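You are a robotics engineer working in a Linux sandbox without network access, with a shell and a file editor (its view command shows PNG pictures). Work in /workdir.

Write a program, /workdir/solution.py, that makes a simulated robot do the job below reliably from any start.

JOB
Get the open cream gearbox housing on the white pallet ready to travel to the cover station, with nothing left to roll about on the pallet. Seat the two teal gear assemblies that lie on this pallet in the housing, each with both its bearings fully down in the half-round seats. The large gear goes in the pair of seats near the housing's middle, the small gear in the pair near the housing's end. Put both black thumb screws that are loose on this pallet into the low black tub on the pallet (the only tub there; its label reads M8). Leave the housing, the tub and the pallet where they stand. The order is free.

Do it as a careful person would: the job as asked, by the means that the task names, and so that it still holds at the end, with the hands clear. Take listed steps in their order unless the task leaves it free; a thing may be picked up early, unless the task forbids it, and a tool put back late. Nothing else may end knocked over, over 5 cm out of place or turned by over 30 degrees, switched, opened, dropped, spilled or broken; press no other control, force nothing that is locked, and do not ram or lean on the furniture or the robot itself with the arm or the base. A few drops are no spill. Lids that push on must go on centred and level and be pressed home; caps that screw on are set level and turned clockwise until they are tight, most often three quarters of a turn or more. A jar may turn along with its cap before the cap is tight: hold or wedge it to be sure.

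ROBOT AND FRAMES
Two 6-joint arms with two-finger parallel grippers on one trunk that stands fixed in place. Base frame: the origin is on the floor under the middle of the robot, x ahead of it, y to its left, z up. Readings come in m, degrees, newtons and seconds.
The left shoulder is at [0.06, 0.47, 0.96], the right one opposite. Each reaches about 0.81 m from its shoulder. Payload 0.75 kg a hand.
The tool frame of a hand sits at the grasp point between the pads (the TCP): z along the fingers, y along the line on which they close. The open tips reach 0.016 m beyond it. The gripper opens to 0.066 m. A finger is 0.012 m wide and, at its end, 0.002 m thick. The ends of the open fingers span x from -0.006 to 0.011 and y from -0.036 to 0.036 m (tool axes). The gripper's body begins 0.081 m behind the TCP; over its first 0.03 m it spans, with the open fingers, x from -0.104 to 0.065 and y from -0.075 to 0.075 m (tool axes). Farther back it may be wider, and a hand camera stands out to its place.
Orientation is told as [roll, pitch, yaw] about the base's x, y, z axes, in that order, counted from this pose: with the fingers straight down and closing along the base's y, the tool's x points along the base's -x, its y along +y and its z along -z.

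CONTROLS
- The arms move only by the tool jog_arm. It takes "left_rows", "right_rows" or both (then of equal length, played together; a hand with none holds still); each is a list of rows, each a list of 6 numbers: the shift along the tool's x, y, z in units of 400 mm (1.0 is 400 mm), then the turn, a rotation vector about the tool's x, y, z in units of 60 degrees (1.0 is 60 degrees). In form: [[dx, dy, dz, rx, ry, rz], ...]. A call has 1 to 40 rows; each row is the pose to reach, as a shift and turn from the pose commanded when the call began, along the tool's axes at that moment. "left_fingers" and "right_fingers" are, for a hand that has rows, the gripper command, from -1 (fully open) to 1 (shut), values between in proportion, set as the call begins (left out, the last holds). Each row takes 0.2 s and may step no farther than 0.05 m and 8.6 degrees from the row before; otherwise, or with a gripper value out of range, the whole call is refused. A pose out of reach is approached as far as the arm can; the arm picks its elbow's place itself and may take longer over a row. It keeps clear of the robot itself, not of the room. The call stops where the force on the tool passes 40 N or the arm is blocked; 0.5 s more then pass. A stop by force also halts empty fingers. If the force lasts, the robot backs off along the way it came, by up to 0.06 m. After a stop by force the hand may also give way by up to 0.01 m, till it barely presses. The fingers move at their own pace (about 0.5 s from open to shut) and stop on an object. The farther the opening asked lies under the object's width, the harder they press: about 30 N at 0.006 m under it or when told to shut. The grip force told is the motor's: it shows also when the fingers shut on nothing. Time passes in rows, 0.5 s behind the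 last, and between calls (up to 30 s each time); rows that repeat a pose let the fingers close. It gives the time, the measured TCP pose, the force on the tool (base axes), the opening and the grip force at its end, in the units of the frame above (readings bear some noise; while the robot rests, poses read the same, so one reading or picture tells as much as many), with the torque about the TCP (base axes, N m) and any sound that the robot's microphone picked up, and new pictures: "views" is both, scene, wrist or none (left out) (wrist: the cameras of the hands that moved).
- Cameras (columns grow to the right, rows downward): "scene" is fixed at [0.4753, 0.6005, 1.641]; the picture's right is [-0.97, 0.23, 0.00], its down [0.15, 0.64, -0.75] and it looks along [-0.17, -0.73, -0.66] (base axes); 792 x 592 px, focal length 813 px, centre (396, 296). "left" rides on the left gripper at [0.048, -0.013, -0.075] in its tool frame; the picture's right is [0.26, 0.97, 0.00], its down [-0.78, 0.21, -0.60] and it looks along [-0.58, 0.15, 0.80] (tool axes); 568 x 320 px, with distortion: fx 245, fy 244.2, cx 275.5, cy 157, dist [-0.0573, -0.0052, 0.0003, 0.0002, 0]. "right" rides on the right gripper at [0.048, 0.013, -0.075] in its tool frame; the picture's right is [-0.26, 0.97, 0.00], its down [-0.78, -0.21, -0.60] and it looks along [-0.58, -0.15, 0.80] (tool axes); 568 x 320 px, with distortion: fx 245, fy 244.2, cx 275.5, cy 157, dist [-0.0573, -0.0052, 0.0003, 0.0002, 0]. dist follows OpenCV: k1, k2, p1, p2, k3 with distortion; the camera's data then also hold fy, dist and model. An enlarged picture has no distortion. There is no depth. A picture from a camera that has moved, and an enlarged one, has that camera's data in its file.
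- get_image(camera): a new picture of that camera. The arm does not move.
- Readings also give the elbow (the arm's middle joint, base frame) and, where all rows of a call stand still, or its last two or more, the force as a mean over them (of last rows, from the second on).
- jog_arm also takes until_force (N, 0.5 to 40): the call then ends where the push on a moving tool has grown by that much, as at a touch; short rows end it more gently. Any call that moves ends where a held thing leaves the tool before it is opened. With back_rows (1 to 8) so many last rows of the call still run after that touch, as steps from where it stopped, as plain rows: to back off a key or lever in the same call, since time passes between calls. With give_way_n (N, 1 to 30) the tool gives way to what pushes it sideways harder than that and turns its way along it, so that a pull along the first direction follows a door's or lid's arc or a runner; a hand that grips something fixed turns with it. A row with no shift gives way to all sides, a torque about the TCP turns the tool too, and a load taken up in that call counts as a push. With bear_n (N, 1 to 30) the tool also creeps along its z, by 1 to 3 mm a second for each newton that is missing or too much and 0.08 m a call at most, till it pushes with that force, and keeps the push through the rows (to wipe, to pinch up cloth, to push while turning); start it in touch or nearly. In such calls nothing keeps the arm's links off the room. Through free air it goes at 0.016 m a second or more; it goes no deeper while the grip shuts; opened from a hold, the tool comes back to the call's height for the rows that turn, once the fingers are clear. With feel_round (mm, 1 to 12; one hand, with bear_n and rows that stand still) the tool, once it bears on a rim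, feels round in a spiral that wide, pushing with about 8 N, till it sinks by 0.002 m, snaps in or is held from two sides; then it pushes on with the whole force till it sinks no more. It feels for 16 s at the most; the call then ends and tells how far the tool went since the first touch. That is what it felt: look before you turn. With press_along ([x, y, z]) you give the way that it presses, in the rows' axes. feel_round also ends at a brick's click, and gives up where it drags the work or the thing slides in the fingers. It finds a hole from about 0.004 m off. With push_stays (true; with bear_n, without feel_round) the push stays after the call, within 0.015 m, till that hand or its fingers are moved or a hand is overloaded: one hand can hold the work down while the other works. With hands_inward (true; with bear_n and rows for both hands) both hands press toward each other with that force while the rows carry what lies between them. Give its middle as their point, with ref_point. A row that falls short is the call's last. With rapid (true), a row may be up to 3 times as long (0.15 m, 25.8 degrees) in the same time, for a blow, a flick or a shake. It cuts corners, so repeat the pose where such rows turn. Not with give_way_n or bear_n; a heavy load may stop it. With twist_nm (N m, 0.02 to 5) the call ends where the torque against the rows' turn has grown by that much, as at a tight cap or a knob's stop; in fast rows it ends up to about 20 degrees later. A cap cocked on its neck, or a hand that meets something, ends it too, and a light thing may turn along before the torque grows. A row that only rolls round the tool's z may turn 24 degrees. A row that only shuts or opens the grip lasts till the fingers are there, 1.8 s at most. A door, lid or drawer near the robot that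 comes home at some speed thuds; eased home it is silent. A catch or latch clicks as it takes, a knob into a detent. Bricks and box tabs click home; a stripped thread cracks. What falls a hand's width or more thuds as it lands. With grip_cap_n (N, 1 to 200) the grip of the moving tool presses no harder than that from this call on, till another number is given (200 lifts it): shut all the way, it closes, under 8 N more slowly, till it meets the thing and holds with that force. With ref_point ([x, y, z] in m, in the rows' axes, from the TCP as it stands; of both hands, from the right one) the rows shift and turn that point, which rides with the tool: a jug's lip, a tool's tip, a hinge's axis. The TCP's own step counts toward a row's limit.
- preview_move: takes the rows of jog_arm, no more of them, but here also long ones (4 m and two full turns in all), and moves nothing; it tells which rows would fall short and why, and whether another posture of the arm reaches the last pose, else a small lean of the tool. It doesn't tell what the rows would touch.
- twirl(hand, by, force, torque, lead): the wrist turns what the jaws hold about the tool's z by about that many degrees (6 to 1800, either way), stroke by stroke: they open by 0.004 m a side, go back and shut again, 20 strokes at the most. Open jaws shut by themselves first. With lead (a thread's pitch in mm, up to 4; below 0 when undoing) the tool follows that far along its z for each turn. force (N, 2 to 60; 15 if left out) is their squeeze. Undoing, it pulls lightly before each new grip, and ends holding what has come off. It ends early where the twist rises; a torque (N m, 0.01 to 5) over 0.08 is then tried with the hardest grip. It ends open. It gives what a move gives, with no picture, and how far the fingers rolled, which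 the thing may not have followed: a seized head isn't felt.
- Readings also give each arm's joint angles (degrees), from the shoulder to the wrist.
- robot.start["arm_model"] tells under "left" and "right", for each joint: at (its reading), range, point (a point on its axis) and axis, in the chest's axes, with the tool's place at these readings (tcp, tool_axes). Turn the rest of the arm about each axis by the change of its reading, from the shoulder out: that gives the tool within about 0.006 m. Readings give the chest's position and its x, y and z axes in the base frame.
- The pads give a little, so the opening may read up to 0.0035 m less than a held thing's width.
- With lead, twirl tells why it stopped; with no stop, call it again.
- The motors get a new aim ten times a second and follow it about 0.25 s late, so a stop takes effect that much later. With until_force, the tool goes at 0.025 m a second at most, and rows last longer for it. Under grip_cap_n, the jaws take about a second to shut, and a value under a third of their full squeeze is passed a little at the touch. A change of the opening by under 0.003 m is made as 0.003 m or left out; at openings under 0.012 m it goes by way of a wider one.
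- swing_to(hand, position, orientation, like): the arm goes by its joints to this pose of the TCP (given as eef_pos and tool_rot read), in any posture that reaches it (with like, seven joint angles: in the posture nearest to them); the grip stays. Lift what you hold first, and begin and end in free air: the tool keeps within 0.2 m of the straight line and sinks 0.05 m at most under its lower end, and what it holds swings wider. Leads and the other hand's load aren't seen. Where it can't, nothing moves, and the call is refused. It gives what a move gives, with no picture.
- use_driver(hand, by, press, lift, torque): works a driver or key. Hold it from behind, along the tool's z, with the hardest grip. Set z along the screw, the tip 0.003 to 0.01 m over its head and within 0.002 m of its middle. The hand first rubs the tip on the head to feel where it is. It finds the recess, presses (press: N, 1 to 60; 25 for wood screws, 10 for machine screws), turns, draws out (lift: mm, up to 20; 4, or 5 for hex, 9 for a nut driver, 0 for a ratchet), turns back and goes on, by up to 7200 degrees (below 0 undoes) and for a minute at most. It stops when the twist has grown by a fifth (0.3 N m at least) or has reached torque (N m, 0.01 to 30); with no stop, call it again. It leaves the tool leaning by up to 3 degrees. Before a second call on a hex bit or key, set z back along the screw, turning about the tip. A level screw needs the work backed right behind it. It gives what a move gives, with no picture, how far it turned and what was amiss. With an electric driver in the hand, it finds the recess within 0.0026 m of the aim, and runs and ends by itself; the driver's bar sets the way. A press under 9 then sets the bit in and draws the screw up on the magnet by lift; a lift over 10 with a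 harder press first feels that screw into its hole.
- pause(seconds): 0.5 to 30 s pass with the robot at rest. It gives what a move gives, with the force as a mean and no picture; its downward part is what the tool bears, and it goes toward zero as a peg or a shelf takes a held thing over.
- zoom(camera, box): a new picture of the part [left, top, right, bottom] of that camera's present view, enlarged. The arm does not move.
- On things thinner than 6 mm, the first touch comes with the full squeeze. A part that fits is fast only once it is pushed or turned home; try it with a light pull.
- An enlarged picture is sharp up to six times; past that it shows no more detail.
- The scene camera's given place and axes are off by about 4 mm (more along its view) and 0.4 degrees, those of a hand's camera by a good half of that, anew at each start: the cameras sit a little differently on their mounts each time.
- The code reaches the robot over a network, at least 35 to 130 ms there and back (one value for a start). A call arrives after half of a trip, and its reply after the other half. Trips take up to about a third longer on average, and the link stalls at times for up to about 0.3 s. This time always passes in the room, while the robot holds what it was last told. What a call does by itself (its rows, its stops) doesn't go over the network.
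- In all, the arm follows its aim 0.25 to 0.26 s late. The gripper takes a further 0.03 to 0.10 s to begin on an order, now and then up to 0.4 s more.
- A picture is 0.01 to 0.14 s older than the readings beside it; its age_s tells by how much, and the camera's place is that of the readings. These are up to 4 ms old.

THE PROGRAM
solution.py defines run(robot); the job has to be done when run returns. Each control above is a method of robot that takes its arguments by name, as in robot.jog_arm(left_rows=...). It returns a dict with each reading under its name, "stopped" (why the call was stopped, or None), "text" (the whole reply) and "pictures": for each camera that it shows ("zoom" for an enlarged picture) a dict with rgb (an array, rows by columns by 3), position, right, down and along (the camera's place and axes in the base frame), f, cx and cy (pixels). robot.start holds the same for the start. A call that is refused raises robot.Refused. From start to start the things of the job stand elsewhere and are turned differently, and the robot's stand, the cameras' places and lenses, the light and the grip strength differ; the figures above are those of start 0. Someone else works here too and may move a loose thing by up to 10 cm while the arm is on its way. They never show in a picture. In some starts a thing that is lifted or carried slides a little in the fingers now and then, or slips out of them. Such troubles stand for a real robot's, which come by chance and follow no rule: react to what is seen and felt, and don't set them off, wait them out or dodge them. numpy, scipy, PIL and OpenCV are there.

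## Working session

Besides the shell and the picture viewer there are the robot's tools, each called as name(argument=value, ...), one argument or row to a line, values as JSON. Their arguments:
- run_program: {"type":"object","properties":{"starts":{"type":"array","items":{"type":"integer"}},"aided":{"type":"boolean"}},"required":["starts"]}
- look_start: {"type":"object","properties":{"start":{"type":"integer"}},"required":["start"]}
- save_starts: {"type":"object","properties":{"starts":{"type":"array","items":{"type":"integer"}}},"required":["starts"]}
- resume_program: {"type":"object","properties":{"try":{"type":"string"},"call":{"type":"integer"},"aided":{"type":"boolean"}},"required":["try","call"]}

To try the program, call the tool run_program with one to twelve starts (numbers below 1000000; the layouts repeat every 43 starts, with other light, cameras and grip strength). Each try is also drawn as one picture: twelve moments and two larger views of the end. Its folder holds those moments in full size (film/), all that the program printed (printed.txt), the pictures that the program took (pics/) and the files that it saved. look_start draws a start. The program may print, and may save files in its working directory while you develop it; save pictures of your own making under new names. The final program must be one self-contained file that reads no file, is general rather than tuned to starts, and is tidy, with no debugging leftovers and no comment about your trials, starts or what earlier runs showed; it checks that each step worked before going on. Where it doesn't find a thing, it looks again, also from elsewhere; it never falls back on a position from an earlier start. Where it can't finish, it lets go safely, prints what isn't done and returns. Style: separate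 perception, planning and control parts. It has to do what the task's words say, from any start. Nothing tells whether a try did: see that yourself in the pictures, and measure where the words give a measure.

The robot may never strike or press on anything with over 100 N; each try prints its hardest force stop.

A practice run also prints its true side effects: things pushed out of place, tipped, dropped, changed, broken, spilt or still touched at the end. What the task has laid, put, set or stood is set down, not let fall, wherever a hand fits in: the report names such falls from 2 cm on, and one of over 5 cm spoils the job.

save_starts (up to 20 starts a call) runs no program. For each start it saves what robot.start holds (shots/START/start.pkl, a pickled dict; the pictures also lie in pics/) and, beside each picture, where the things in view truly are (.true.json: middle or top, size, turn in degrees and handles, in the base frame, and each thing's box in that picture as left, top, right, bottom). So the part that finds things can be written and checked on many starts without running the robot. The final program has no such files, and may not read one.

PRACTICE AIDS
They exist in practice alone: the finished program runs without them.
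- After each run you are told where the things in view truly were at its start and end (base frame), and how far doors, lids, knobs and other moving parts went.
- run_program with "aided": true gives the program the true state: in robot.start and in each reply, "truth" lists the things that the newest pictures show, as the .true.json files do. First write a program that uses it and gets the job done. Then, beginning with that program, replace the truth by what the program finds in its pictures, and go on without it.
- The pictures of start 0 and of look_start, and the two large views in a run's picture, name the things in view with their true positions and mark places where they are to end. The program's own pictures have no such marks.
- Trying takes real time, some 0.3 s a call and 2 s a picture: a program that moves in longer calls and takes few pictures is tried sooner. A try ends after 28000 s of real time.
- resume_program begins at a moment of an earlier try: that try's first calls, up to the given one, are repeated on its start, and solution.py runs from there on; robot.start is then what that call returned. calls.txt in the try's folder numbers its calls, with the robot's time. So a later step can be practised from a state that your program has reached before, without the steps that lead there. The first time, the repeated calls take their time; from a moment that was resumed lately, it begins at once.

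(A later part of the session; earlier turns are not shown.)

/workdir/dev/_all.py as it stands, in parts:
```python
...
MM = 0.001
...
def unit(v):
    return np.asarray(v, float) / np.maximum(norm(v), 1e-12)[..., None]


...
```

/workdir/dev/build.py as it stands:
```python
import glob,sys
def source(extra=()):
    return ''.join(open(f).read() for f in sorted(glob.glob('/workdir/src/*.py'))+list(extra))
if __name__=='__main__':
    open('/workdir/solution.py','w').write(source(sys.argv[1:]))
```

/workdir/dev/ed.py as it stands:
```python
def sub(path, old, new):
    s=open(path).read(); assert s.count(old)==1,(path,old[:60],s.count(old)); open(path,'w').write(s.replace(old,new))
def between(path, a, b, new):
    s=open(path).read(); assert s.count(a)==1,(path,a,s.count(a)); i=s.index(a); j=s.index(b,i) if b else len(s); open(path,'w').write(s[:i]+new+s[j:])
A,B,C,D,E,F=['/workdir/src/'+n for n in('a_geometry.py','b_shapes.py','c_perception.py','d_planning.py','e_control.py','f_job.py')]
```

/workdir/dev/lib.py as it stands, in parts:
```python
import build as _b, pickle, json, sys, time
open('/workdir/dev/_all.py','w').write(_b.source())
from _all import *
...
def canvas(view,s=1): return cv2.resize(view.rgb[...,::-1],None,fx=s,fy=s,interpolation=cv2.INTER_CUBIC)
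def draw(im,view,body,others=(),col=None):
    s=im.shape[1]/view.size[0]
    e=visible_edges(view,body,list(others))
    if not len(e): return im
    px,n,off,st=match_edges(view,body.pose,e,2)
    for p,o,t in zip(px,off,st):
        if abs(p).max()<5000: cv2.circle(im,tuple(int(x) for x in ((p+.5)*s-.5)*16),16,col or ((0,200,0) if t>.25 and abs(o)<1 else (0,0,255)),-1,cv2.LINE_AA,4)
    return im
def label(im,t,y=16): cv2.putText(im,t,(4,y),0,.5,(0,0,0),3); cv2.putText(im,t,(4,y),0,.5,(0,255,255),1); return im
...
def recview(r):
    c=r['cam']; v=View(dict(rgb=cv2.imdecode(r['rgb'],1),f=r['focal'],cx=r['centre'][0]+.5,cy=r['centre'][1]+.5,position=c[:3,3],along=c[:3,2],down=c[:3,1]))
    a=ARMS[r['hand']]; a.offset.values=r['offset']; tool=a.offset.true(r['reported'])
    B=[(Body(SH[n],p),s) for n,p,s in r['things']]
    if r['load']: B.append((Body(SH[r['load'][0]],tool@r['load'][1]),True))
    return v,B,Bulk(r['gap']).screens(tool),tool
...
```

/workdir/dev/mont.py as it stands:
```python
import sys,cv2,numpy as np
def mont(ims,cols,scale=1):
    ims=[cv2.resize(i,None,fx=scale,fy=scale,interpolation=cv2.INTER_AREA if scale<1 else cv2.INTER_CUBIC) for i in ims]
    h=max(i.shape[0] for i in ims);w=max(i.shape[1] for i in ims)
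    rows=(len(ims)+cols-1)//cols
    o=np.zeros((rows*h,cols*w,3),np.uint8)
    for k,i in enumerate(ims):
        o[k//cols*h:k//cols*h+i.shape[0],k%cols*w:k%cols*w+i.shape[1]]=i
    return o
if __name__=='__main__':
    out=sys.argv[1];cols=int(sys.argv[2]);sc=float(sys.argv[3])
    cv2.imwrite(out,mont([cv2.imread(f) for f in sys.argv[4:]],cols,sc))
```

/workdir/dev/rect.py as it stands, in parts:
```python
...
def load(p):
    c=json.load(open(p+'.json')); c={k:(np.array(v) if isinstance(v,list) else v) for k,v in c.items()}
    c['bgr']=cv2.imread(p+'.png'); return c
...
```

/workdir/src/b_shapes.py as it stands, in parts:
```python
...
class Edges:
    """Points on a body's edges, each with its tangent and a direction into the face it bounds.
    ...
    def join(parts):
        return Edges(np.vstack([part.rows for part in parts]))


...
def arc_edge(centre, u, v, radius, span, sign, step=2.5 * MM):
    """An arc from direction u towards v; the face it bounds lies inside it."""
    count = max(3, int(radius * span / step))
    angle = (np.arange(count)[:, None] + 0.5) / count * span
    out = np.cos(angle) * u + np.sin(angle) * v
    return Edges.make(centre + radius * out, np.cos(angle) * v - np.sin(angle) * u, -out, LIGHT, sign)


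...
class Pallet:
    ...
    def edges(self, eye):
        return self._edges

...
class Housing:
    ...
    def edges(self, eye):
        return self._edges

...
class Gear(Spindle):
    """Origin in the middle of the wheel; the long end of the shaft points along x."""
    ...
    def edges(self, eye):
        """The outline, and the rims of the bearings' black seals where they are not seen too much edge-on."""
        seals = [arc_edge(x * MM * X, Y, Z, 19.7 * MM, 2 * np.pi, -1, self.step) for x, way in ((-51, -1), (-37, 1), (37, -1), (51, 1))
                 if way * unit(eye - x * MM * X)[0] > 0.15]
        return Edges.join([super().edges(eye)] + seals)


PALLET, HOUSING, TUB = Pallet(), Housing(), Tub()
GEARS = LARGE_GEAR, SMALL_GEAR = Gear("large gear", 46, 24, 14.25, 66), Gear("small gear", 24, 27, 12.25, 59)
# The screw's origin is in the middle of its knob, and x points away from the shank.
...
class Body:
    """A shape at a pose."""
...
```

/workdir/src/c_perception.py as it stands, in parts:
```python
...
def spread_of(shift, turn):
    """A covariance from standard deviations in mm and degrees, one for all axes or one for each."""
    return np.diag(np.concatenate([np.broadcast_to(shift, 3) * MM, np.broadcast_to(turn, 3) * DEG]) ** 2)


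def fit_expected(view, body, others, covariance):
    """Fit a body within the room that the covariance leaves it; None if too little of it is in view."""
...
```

```bash
cd /workdir && cat > /tmp/e.py <<'EOF'
import sys; sys.path.insert(0,'/workdir/dev')
from ed import *
between(B,'        """The outline, and the rims',"PALLET, HOUSING",'''        """The outline, and the rims of the bearings' black seals, which lie a little deeper than their faces."""
        parts = [super().edges(eye)]
        for x, way in ((-51, -1), (-37, 1), (37, -1), (51, 1)):
            sight = unit(eye - x * MM * X)
            if way * sight[0] > 0.2:
                parts.append(arc_edge((x * X + 0.9 * sight * (0, 1, 1) / abs(sight[0])) * MM, Y, Z, 19.6 * MM, 2 * np.pi, -1, self.step))
        return Edges.join(parts)


''')
sub(B,'46, 24, 14.25, 66), Gear("small gear", 24, 27, 12.25, 59)','46, 24, 14.1, 66), Gear("small gear", 24, 27, 12, 59)')
EOF
python /tmp/e.py; python dev/g1.py 2>&1 | grep -v Warn | grep "18,\|line', 1\|^\["
cat > /tmp/c.py <<'E'
import sys; sys.path.insert(0,'/workdir/dev')
from lib import *
ims=[]
for d,k in(('013_start13',21),('013_start13',31),('013_start13',32),('013_start13',34)):
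    REC,_=pickle.load(open(f'runs/{d}/rec.pkl','rb')); v,B,scr,tool=recview(REC[k]); im=canvas(v,2.5); t=''
    for b,s in B:
      if b.shape in GEARS:
        oth=scr+[o for o,_ in B if o.shape is not b.shape]
        f=fit_expected(v,b,oth,spread_of(3,3)); draw(im,v,Body(b.shape,f.pose),oth); t+=' %.2f/%d'%(f.share,f.count)
    ims.append(label(im[:600,200:1100].copy(),t))
cv2.imwrite('/tmp/m1.jpg',np.vstack([np.hstack(ims[:2]),np.hstack(ims[2:])]))
E
python /tmp/c.py
```

```text
('large', 'line', 14) 793 strong 0.97 match 0.76 inward px q [-0.4 -0.   1.1] mm -0.02
('large', 'rim', 18, 36, '-', 'far') 173 strong 1.00 match 0.65 inward px q [-0.5  0.5  1.2] mm 0.32
('large', 'rim', 18, 36, 'side', 'far') 125 strong 1.00 match 0.66 inward px q [0.  0.8 1.3] mm 0.45
('small', 'line', 12) 908 strong 0.94 match 0.73 inward px q [-0.6  0.1  1.1] mm 0.05
('small', 'rim', 18, 36, '-', 'far') 202 strong 1.00 match 0.58 inward px q [-0.   0.8  1.5] mm 0.45
('small', 'rim', 18, 36, 'side', 'far') 137 strong 1.00 match 0.64 inward px q [-0.2  0.5  2. ] mm 0.27
[0.37 0.6  0.74 0.9 ]Traceback (most recent call last):
  File "/tmp/c.py", line 9, in <module>
    f=fit_expected(v,b,oth,spread_of(3,3)); draw(im,v,Body(b.shape,f.pose),oth); t+=' %.2f/%d'%(f.share,f.count)
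                                                                   ^^^^^^
AttributeError: 'NoneType' object has no attribute 'pose'
```

View /tmp/m1.jpg

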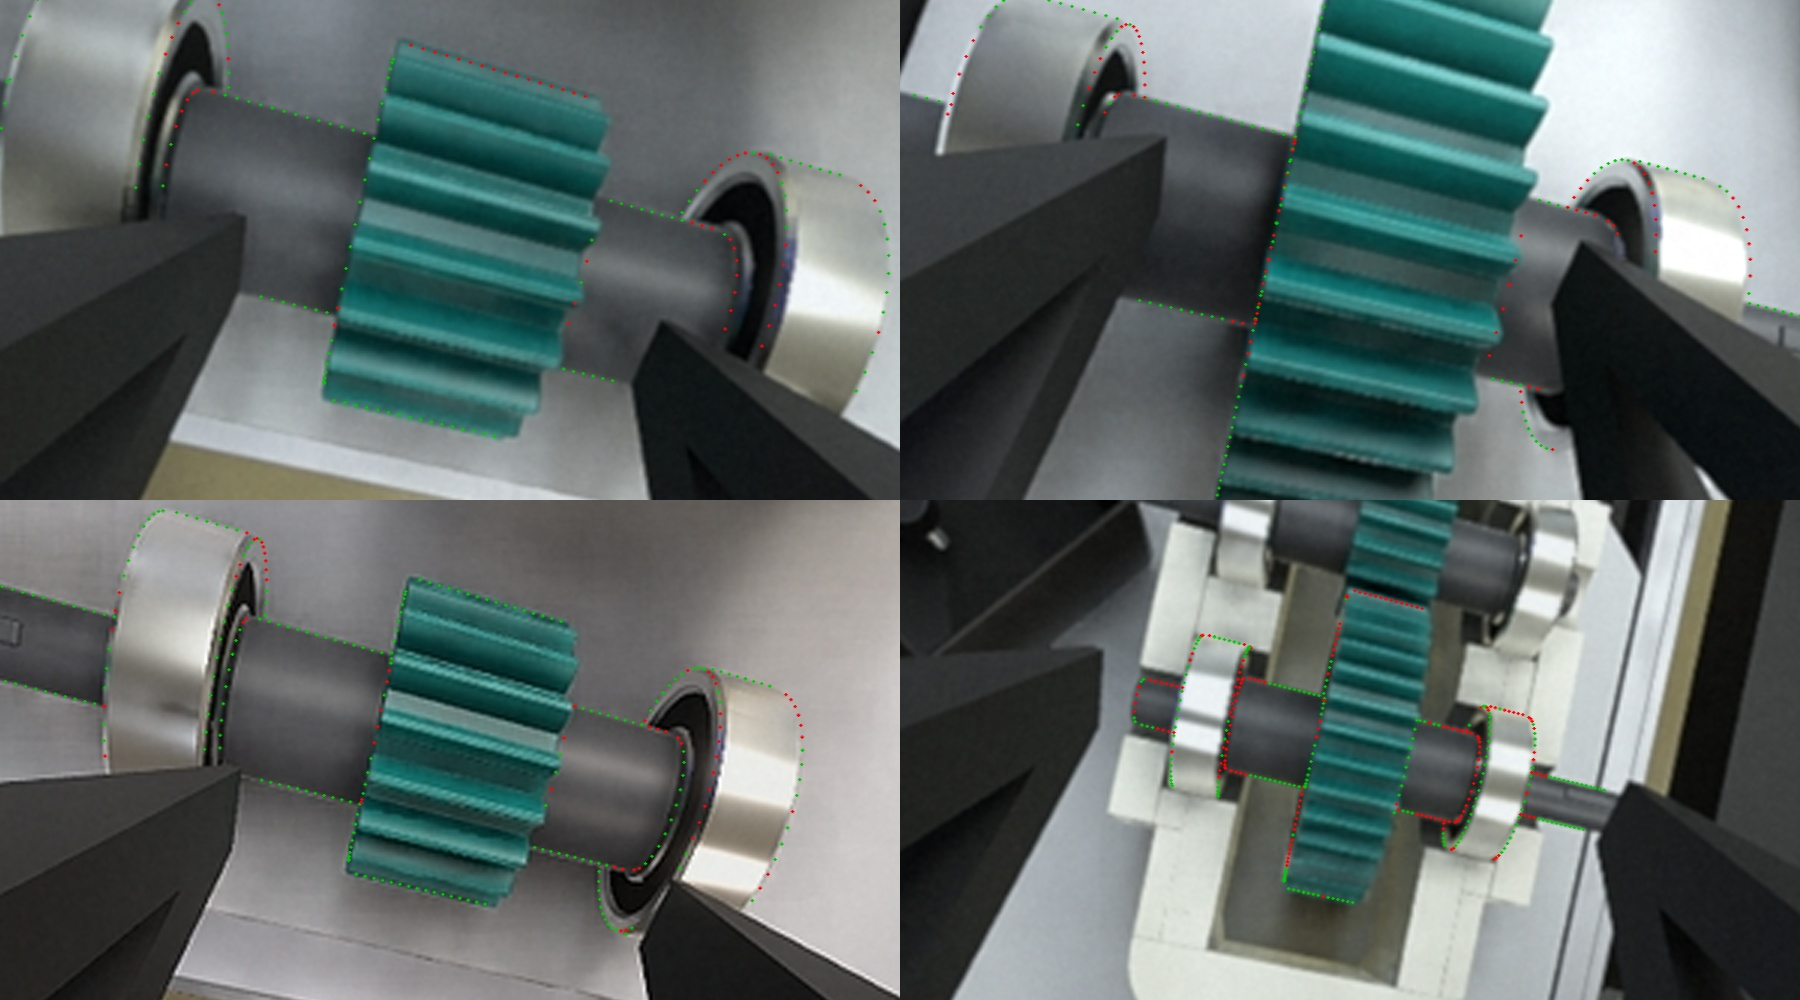

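```bash
cd /workdir && wc -l src/*.py dev/*.py && cat src/a_geometry.py src/b_shapes.py
```

```text
   117 src/a_geometry.py
   355 src/b_shapes.py
   382 src/c_perception.py
   347 src/d_planning.py
   171 src/e_control.py
   214 src/f_job.py
  1586 dev/_all.py
    38 dev/aid.py
    39 dev/base.py
     5 dev/build.py
    23 dev/cal.py
    18 dev/cal2.py
    17 dev/e1.py
    34 dev/e2.py
    26 dev/e3.py
   124 dev/e4.py
    26 dev/e5.py
    37 dev/e6.py
     5 dev/ed.py
    16 dev/fr.py
    32 dev/g1.py
    40 dev/lib.py
    82 dev/log.py
    12 dev/mont.py
     8 dev/mv.py
    13 dev/p1.py
    24 dev/rect.py
    30 dev/t1.py
    14 dev/t2.py
    10 dev/t2b.py
    17 dev/t3.py
    19 dev/t4.py
    23 dev/t5.py
    25 dev/t6.py
    10 dev/t7.py
    12 dev/t8.py
    12 dev/t9.py
    16 dev/tab.py
  3979 total
"""Seat two gear assemblies in the gearbox housing and put two thumb screws into the tub.

Parts: geometry, shapes, perception, planning, control, and the job itself.
Lengths are in metres; a pose is a 4 x 4 matrix.
"""
import itertools

import cv2
import numpy as np
from scipy.linalg import block_diag
from scipy.spatial import ConvexHull
from scipy.spatial.transform import Rotation

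# ======================================================================================
# Geometry: these take single vectors and poses as well as stacks of them
# ======================================================================================

MM = 0.001
DEG = np.pi / 180
X, Y, Z = np.eye(3)


def norm(v):
    return np.linalg.norm(v, axis=-1)


def unit(v):
    return np.asarray(v, float) / np.maximum(norm(v), 1e-12)[..., None]


def dot(a, b):
    return np.sum(a * b, axis=-1)


def times(amounts, vectors):
    return np.asarray(amounts)[..., None] * vectors


def grid(*choices):
    """All combinations of the choices, as one array for each."""
    return [values.ravel() for values in np.meshgrid(*choices, indexing="ij")]


def rotation(vector):
    return Rotation.from_rotvec(np.array(vector, float)).as_matrix()


def rotate(matrix, vector):
    return (matrix @ np.asarray(vector)[..., None])[..., 0]


def pose_of(position=(0, 0, 0), axes=np.eye(3)):
    pose = np.zeros(np.broadcast_shapes(np.shape(position)[:-1], axes.shape[:-2]) + (4, 4))
    pose[..., :3, :3], pose[..., :3, 3], pose[..., 3, 3] = axes, position, 1
    return pose


def flat_pose(position, yaw):
    return pose_of(position, rotation(times(yaw, Z)))


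def yaw_of(pose):
    return np.arctan2(pose[..., 1, 0], pose[..., 0, 0])


def axes_from(z, y):
    """Right-handed axes with this z, and y as near to the given one as it can be."""
    z = unit(z)
    y = unit(y - times(dot(z, y), z))
    return np.stack(np.broadcast_arrays(np.cross(y, z), y, z), axis=-1)


def inverse(pose):
    back = np.swapaxes(pose[..., :3, :3], -1, -2)
    return pose_of(-rotate(back, pose[..., :3, 3]), back)


def apply(pose, points):
    """Many points under one pose, or one point under many poses."""
    return np.asarray(points) @ np.swapaxes(pose[..., :3, :3], -1, -2) + pose[..., :3, 3]


def shifted(pose, shift):
    return pose_of(pose[..., :3, 3] + shift, pose[..., :3, :3])


def turned(pose, vector, pivot=None):
    """The pose turned by a rotation vector about a point (left out: about its own origin)."""
    pivot = pose[..., :3, 3] if pivot is None else pivot
    turn = rotation(vector)
    return pose_of(pivot + rotate(turn, pose[..., :3, 3] - pivot), turn @ pose[..., :3, :3])


def difference(start, end):
    """Shift and rotation vector, six numbers, that take one pose to another."""
    return np.append(end[:3, 3] - start[:3, 3], Rotation.from_matrix(end[:3, :3] @ start[:3, :3].T).as_rotvec())


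def remoteness(start, end):
    """The distance between two poses, a turn counting as the way that it moves the hand."""
    change = difference(start, end)
    return np.hypot(norm(change[:3]), 0.2 * norm(change[3:]))


def changed(pose, change, pivot=None):
    return shifted(turned(pose, change[..., 3:], pivot), change[..., :3])


def carry_over(lever):
    """The matrix that turns a small shift and turn at one point into those at a point this far from it."""
    return np.block([[np.eye(3), np.cross(lever, np.eye(3))], [np.zeros((3, 3)), np.eye(3)]])


def turn_onto(a, b):
    """The shortest rotation vector that takes direction a to direction b."""
    axis = np.cross(unit(a), unit(b))
    return times(np.arctan2(norm(axis), dot(unit(a), unit(b))), unit(axis))


# ======================================================================================
# Shapes: what the parts and the gripper look like, and the room they take up
# ======================================================================================

PALLET_TOP = 0.92
LIGHT, TEAL = 0, 1  # picture channels that edges are looked for in


class Edges:
    """Points on a body's edges, each with its tangent and a direction into the face it bounds.

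    sign tells whether that face is higher (1) or lower (-1) in the channel, or either (0).
    """

    def __init__(self, rows):
        self.rows = rows
        self.point, self.tangent, self.inward = rows[:, 0:3], rows[:, 3:6], rows[:, 6:9]
        self.channel, self.sign = rows[:, 9].astype(int), rows[:, 10]

    def __len__(self):
        return len(self.rows)

    def __getitem__(self, which):
        return Edges(self.rows[which])

    @staticmethod
    def make(point, tangent, inward, channel, sign):
        columns = [np.broadcast_to(v, point.shape) for v in (point, tangent, inward)]
        return Edges(np.hstack(columns + [np.tile([channel, sign], (len(point), 1))]))

    @staticmethod
    def join(parts):
        return Edges(np.vstack([part.rows for part in parts]))


def line_edge(start, end, inward, sign, channel=LIGHT, step=2.5 * MM):
    start, end = np.asarray(start, float), np.asarray(end, float)
    count = max(1, int(norm(end - start) / step))
    share = (np.arange(count)[:, None] + 0.5) / count
    return Edges.make(start + share * (end - start), unit(end - start), inward, channel, sign)


def arc_edge(centre, u, v, radius, span, sign, step=2.5 * MM):
    """An arc from direction u towards v; the face it bounds lies inside it."""
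    count = max(3, int(radius * span / step))
    angle = (np.arange(count)[:, None] + 0.5) / count * span
    out = np.cos(angle) * u + np.sin(angle) * v
    return Edges.make(centre + radius * out, np.cos(angle) * v - np.sin(angle) * u, -out, LIGHT, sign)


def box_distance(points, low, high, corner=0.0):
    """Signed distance to a box whose upright edges are rounded."""
    low, high = np.asarray(low, float), np.asarray(high, float)
    q = np.abs(points - (low + high) / 2) - (high - low) / 2
    a, b = q[..., 0] + corner, q[..., 1] + corner
    side = np.hypot(np.maximum(a, 0), np.maximum(b, 0)) + np.minimum(np.maximum(a, b), 0) - corner
    return extruded(side, q[..., 2])


def extruded(side, end):
    return np.hypot(np.maximum(side, 0), np.maximum(end, 0)) + np.minimum(np.maximum(side, end), 0)


class Pallet:
    """Origin in the middle of the top face, a rectangle with its corners cut off."""
    name = "pallet"
    rest_height = 0.0
    radius = 0.25
    half = np.array([191, 175]) * MM
    cut = 39 * MM

    def __init__(self):
        quarter = [self.half * (1, 0), self.half - (0, self.cut), self.half - (self.cut, 0), self.half * (0, 1)]
        parts = []
        for signs in itertools.product((-1, 1), repeat=2):
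            corners = [np.append(corner * signs, 0) for corner in quarter]
            parts += [line_edge(a, b, -unit(a + b), 1, step=step * MM) for a, b, step in zip(corners, corners[1:], (7, 3, 7))]
        self._edges = Edges.join(parts)

    def edges(self, eye):
        return self._edges

    def beyond(self, points):
        """How far outside the outline the points are, seen from above."""
        q = np.abs(points[..., :2]) - self.half
        return np.maximum(q.max(axis=-1), (q.sum(axis=-1) + self.cut) / np.sqrt(2))

    def distance(self, points):
        return np.maximum(self.beyond(points), points[..., 2])


class Housing:
    """Origin in the middle of the top face, x along the shafts, y towards the roomy end."""
    name = "housing"
    height = rest_height = 78 * MM
    radius = 0.125
    seat_y = {"large gear": 13.5 * MM, "small gear": -52.5 * MM}

    def __init__(self):
        parts = []
        for side in (-1, 1):
            def across(y, x0, x1, inward):
                parts.append(line_edge(np.array([side * x0, y, 0]) * MM, np.array([side * x1, y, 0]) * MM, inward * Y, 1))

            def along(x, y0, y1, inward):
                parts.append(line_edge(np.array([side * x, y0, 0]) * MM, np.array([side * x, y1, 0]) * MM, side * inward * X, 1))

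            for y0, y1 in ((-84.7, -63.3), (-41.7, 2.7), (24.3, 48.5)):  # outer lips
                along(66.8, y0 + 1, y1 - 1, -1)
                across(y0, 54.5, 66, 1)
                across(y1, 54.5, 66, -1)
            for y0, y1 in ((-76, -64), (-41, -29), (-10, 2), (25, 37)):
                along(53.2, y0, y1, 1)
            for y0, y1 in ((-28.5, -10.5), (37.5, 82.7)):  # lands beside the seats
                along(30, y0 + 1, y1 - 1, 1)
            along(52, 50, 87, -1)
            for seat in (13.5, -52.5):
                across(seat + 24, 31, 52, 1)
                across(seat - 24, 31, 52, -1)
                for x, radius in ((30, 24), (53.2, 10.8), (66.8, 10.8)):
                    parts.append(arc_edge(np.array([side * x, seat, 0]) * MM, Y, -Z, radius * MM, np.pi, 0, 4 * MM))
            for end, inner in ((1, 82.7), (-1, -84.9)):  # end flanges
                across(inner, 0, 29, end)
                across(end * 110.5, 0, 27, -end)
                parts.append(arc_edge(np.array([side * 27, end * 85.5, 0]) * MM, side * X, end * Y, 25 * MM, np.pi / 2, 1))
        for y in (101.5, -98.5):  # brass inserts
            parts.append(arc_edge(y * MM * Y, X, Y, 3.4 * MM, 2 * np.pi, -1, 2 * MM))
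        self._edges = Edges.join(parts)

    def edges(self, eye):
        return self._edges

    def distance(self, points):
        p = points / MM
        x, y, z = np.abs(p[..., 0]), p[..., 1], p[..., 2]
        solid = np.minimum.reduce([box_distance(p, (-52, -110.5, -8), (52, 110.5, 0), 25),
                                   box_distance(p, (-45, -98, -78), (45, 96, 0), 12),
                                   box_distance(p, (-56, -108, -78), (56, 106, -72), 18),
                                   box_distance(p, (-67, -84.7, -32), (67, 48.5, 0))])
        off_axis = np.hypot(np.minimum(np.abs(y - 13.5), np.abs(y + 52.5)), z)
        hollow = np.minimum.reduce([box_distance(p, (-30, -84.9, -72), (30, 82.7, 200)),
                                    extruded(off_axis - 24, x - 53), off_axis - 10.8])
        return np.maximum(solid, -hollow) * MM

    def seat(self, gear_name):
        return self.seat_y[gear_name] * Y


class Tub:
    """Origin in the middle of its underside."""
    name = "tub"
    rest_height = 0.0
    radius = 0.1
    half = np.array([70, 50]) * MM
    height = 52 * MM
    floor = 3 * MM
    inset = 3.5 * MM

    def edges(self, eye):
        parts = []
        for out, run, reach, length in ((X, Y, *self.half), (Y, X, *self.half[::-1])):
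            for side in (-1, 1):
                normal, ends = side * out, (length - 8 * MM) * run
                facing = (eye - reach * normal) @ normal > 0
                outline = (reach - 2 * MM) * normal if facing else reach * normal + (self.height - 0.5 * MM) * Z
                parts.append(line_edge(outline - ends, outline + ends, Z if facing else -Z - normal, -1, step=3 * MM))
                if not facing:  # the floor shows lighter than the walls
                    foot = (reach - self.inset) * normal + (self.floor + MM) * Z
                    parts.append(line_edge(foot - ends, foot + ends, -normal, 1, step=5 * MM))
        for sx, sy in itertools.product((-1, 1), repeat=2):
            corner = np.append(self.half * (sx, sy), 0)
            if ((eye - corner)[0] * sx > 0) != ((eye - corner)[1] * sy > 0):
                inward = -unit([sx, sy, 0])
                parts.append(line_edge(corner + 5 * MM * (inward + Z), corner + 2.5 * MM * inward + 48 * MM * Z, inward, -1, step=3 * MM))
        return Edges.join(parts)

    def contains(self, point):
        return bool(np.all(np.abs(point[:2]) < self.half) and point[2] < self.height)

    def distance(self, points):
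        inner = self.half - 2.5 * MM
        return np.maximum(box_distance(points, (*-self.half, 0), (*self.half, self.height), 6 * MM),
                          -box_distance(points, (*-inner, self.floor), (*inner, 1.0), 4 * MM))


class Spindle:
    """A row of cylinders along x, each given as start, end, radius and rounding in mm, and its look."""
    LOOKS = {"teal": (TEAL, 1), "dark": (LIGHT, -1), "metal": (LIGHT, 0)}

    def __init__(self, name, cylinders, rest_height, grip_width, step):
        self.name, self.rest_height, self.grip_width, self.step = name, rest_height * MM, grip_width * MM, step * MM
        self.cylinders = [(*np.array(sizes) * MM, look) for *sizes, look in cylinders]
        self.radius = max(np.hypot(max(-a, b), r) for a, b, r, *_ in self.cylinders)
        self.surface = np.vstack([arc_edge(x * X, Y, Z, r, 2 * np.pi, 0, max(r / 4, 3 * MM)).point
                                  for a, b, r, *_ in self.cylinders for x in np.linspace(a, b, 2 + int((b - a) / 0.01))])

    def edges(self, eye):
        """The outline as seen from the eye."""
        off_axis = max(np.hypot(eye[1], eye[2]), 1e-6)
        parts = []
        for start, end, radius, rounding, look in self.cylinders:
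            if look is None:
                continue
            channel, sign = self.LOOKS[look]
            for side in (-1, 1) if off_axis > radius else ():
                angle = np.arctan2(eye[2], eye[1]) + side * np.arccos(radius / off_axis)
                out = np.array([0, np.cos(angle), np.sin(angle)])
                parts.append(line_edge((start + MM) * X + radius * out, (end - MM) * X + radius * out, -out, sign, channel, 0.6 * self.step))
            for x, normal in ((start, -X), (end, X)):
                if self.distance(x * X + MM * normal + radius * Y) < 0:
                    continue
                rim = arc_edge(x * X - rounding * normal, Y, Z, radius - rounding - 2 * MM * (look == "teal"), 2 * np.pi, sign, self.step)
                side_on, end_on = dot(rim.point - eye, rim.inward), dot(eye - rim.point, normal)
                out = unit(times(np.abs(side_on), normal) - times(np.abs(end_on), rim.inward))
                parts.append(Edges.make(rim.point + rounding * out, rim.tangent, -out, channel, sign)[side_on * end_on < 0])
        return Edges.join(parts)

    def distance(self, points):
        x, r = points[..., 0], np.hypot(points[..., 1], points[..., 2])
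        return np.minimum.reduce([extruded(r - radius + rounding, np.abs(x - (a + b) / 2) - (b - a) / 2 + rounding) - rounding
                                  for a, b, radius, rounding, _ in self.cylinders])


class Gear(Spindle):
    """Origin in the middle of the wheel; the long end of the shaft points along x."""

    def __init__(self, name, wheel_radius, wheel_width, hub_radius, short_end):
        half = wheel_width / 2
        super().__init__(name, [(-half, half, wheel_radius, 0, "teal"), (-37, 37, hub_radius, 0, "dark"),
                                (-51, -37, 23.5, 1, "metal"), (37, 51, 23.5, 1, "metal"),
                                (-short_end, -51, 6.85, 0.5, "dark"), (51, 88.5, 6.85, 0.5, "dark")], wheel_radius, wheel_width, 2.5)
        self.wheel_radius, self.hub_radius = wheel_radius * MM, hub_radius * MM

    def edges(self, eye):
        """The outline, and the rims of the bearings' black seals, which lie a little deeper than their faces."""
        parts = [super().edges(eye)]
        for x, way in ((-51, -1), (-37, 1), (37, -1), (51, 1)):
            sight = unit(eye - x * MM * X)
            if way * sight[0] > 0.2:
                parts.append(arc_edge((x * X + 0.9 * sight * (0, 1, 1) / abs(sight[0])) * MM, Y, Z, 19.6 * MM, 2 * np.pi, -1, self.step))
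        return Edges.join(parts)


PALLET, HOUSING, TUB = Pallet(), Housing(), Tub()
GEARS = LARGE_GEAR, SMALL_GEAR = Gear("large gear", 46, 24, 14.1, 66), Gear("small gear", 24, 27, 12, 59)
# The screw's origin is in the middle of its knob, and x points away from the shank.
SCREW = Spindle("thumb screw", [(-5.5, 5.5, 9, 0.7, "dark"), (-11.5, -5.5, 5.5, 0, None), (-28.5, -11.5, 3, 0.5, "metal")], 28.5, 18, 1.5)
UPRIGHT = rotation(-90 * DEG * Y)  # the axes of a screw that stands on its shank
BEARINGS = np.array([[-44, 0, 0], [44, 0, 0]]) * MM  # their middles in a gear's frame


class Convex:
    """A convex solid given by its corners."""

    def __init__(self, corners):
        self.corners = np.asarray(corners, float)
        self.planes = ConvexHull(self.corners).equations
        self.radius = norm(self.corners).max()

    def distance(self, points):
        return (points @ self.planes[:, :3].T + self.planes[:, 3]).max(axis=-1)


class Body:
    """A shape at a pose."""

    def __init__(self, shape, pose):
        self.shape, self.pose = shape, pose

    @property
    def position(self):
        return self.pose[:3, 3]

    def distance(self, points):
        return self.shape.distance((points - self.position) @ self.pose[:3, :3])

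    def nudge(self, change):
        self.pose = changed(self.pose, change)


FULL_GAP = 66 * MM
TIPS = np.array([4, 0, 16]) * MM  # the point between the fingertips, in the tool frame
# Sections of a finger in the tool frame, mm: z, least and greatest x, inner and outer y from the jaw.
FINGER_SECTIONS = [(16, -0.9, 8.9, 0.1, 2.3), (-24, -14.9, 17.2, 4.0, 19.4), (-36, -20, 20, 5, 24),
                   (-50, -27, 29, 6, 27), (-75, -28, 27, 6.5, 27)]
# Boxes round the rail, the wrist, the camera and the bracket opposite it, mm.
HAND_BOXES = [((-20, -76, -104), (20, 76, -73)), ((-40, -36, -200), (36, 36, -95)),
              ((20, -27, -96), (66, 27, -72)), ((-116, -24, -140), (-60, 24, -94))]


def finger_corners(sections, side):
    """Corners of each section, in order round it, for the jaw at y = 0."""
    return np.array([[(x0, side * y0, z), (x1, side * y0, z), (x1, side * y1, z), (x0, side * y1, z)]
                     for z, x0, x1, y0, y1 in sections]) * MM


class Fingertips:
    """The outlines of both fingertips as their own hand's camera sees them."""
    radius = 0.1

    def __init__(self, gap):
        parts = []
        for side in (-1, 1):
            tip, back = finger_corners(FINGER_SECTIONS[:2], side) + side * gap / 2 * Y
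            parts += [line_edge(tip[2], back[2], -X, -1, step=2 * MM), line_edge(tip[0], back[0], side * Y, -1, step=2 * MM),
                      line_edge(tip[0] + MM * X, tip[1] - MM * X, side * Y - Z, -1, step=0.8 * MM)]
        self._edges = Edges.join(parts)

    def edges(self, eye):
        return self._edges

    def distance(self, points):
        return np.full(points.shape[:-1], 1.0)


FINGER_PARTS = [(side, Convex(finger_corners(part, side).reshape(-1, 3)))
                for side in (-1, 1) for part in (FINGER_SECTIONS[:3], FINGER_SECTIONS[2:])]


def box_surface(low, high, step):
    axes = [np.linspace(a, b, 2 + int((b - a) / step)) for a, b in zip(low, high)]
    points = np.stack(np.meshgrid(*axes), axis=-1).reshape(-1, 3)
    return points[np.any((points == low) | (points == high), axis=1)] * MM


def finger_surface(side):
    levels = np.array([16, 12, 8, 4, 0, -5, -10, -16, -24, -30, -36, -43, -50, -58, -66, -75])
    table = np.array(FINGER_SECTIONS)[::-1]
    corners = finger_corners(np.stack([np.interp(levels, table[:, 0], column) for column in table.T], axis=1), side)
    return np.vstack([corners + share * (np.roll(corners, 1, axis=1) - corners) for share in (0, 1 / 3, 2 / 3)]).reshape(-1, 3)


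FINGER_SURFACES = {side: finger_surface(side) for side in (-1, 1)}
HAND_SURFACE = np.vstack([box_surface(low, high, 16) for low, high in HAND_BOXES])


def finger_points(gap):
    return np.vstack([points + side * gap / 2 * Y for side, points in FINGER_SURFACES.items()])


class Bulk:
    """The room that a hand takes up with its fingers at some gap, and with a load posed in the tool frame."""

    def __init__(self, gap, load=None):
        self.parts = [Body(part, pose_of(side * gap / 2 * Y)) for side, part in FINGER_PARTS]
        self.points = np.vstack([finger_points(gap), HAND_SURFACE])
        if load:
            self.parts.append(load)
            self.points = np.vstack([self.points, apply(load.pose, load.shape.surface)])

    def screens(self, tool):
        """The bodies that block the view of the hand's own camera."""
        return [Body(part.shape, tool @ part.pose) for part in self.parts]
```

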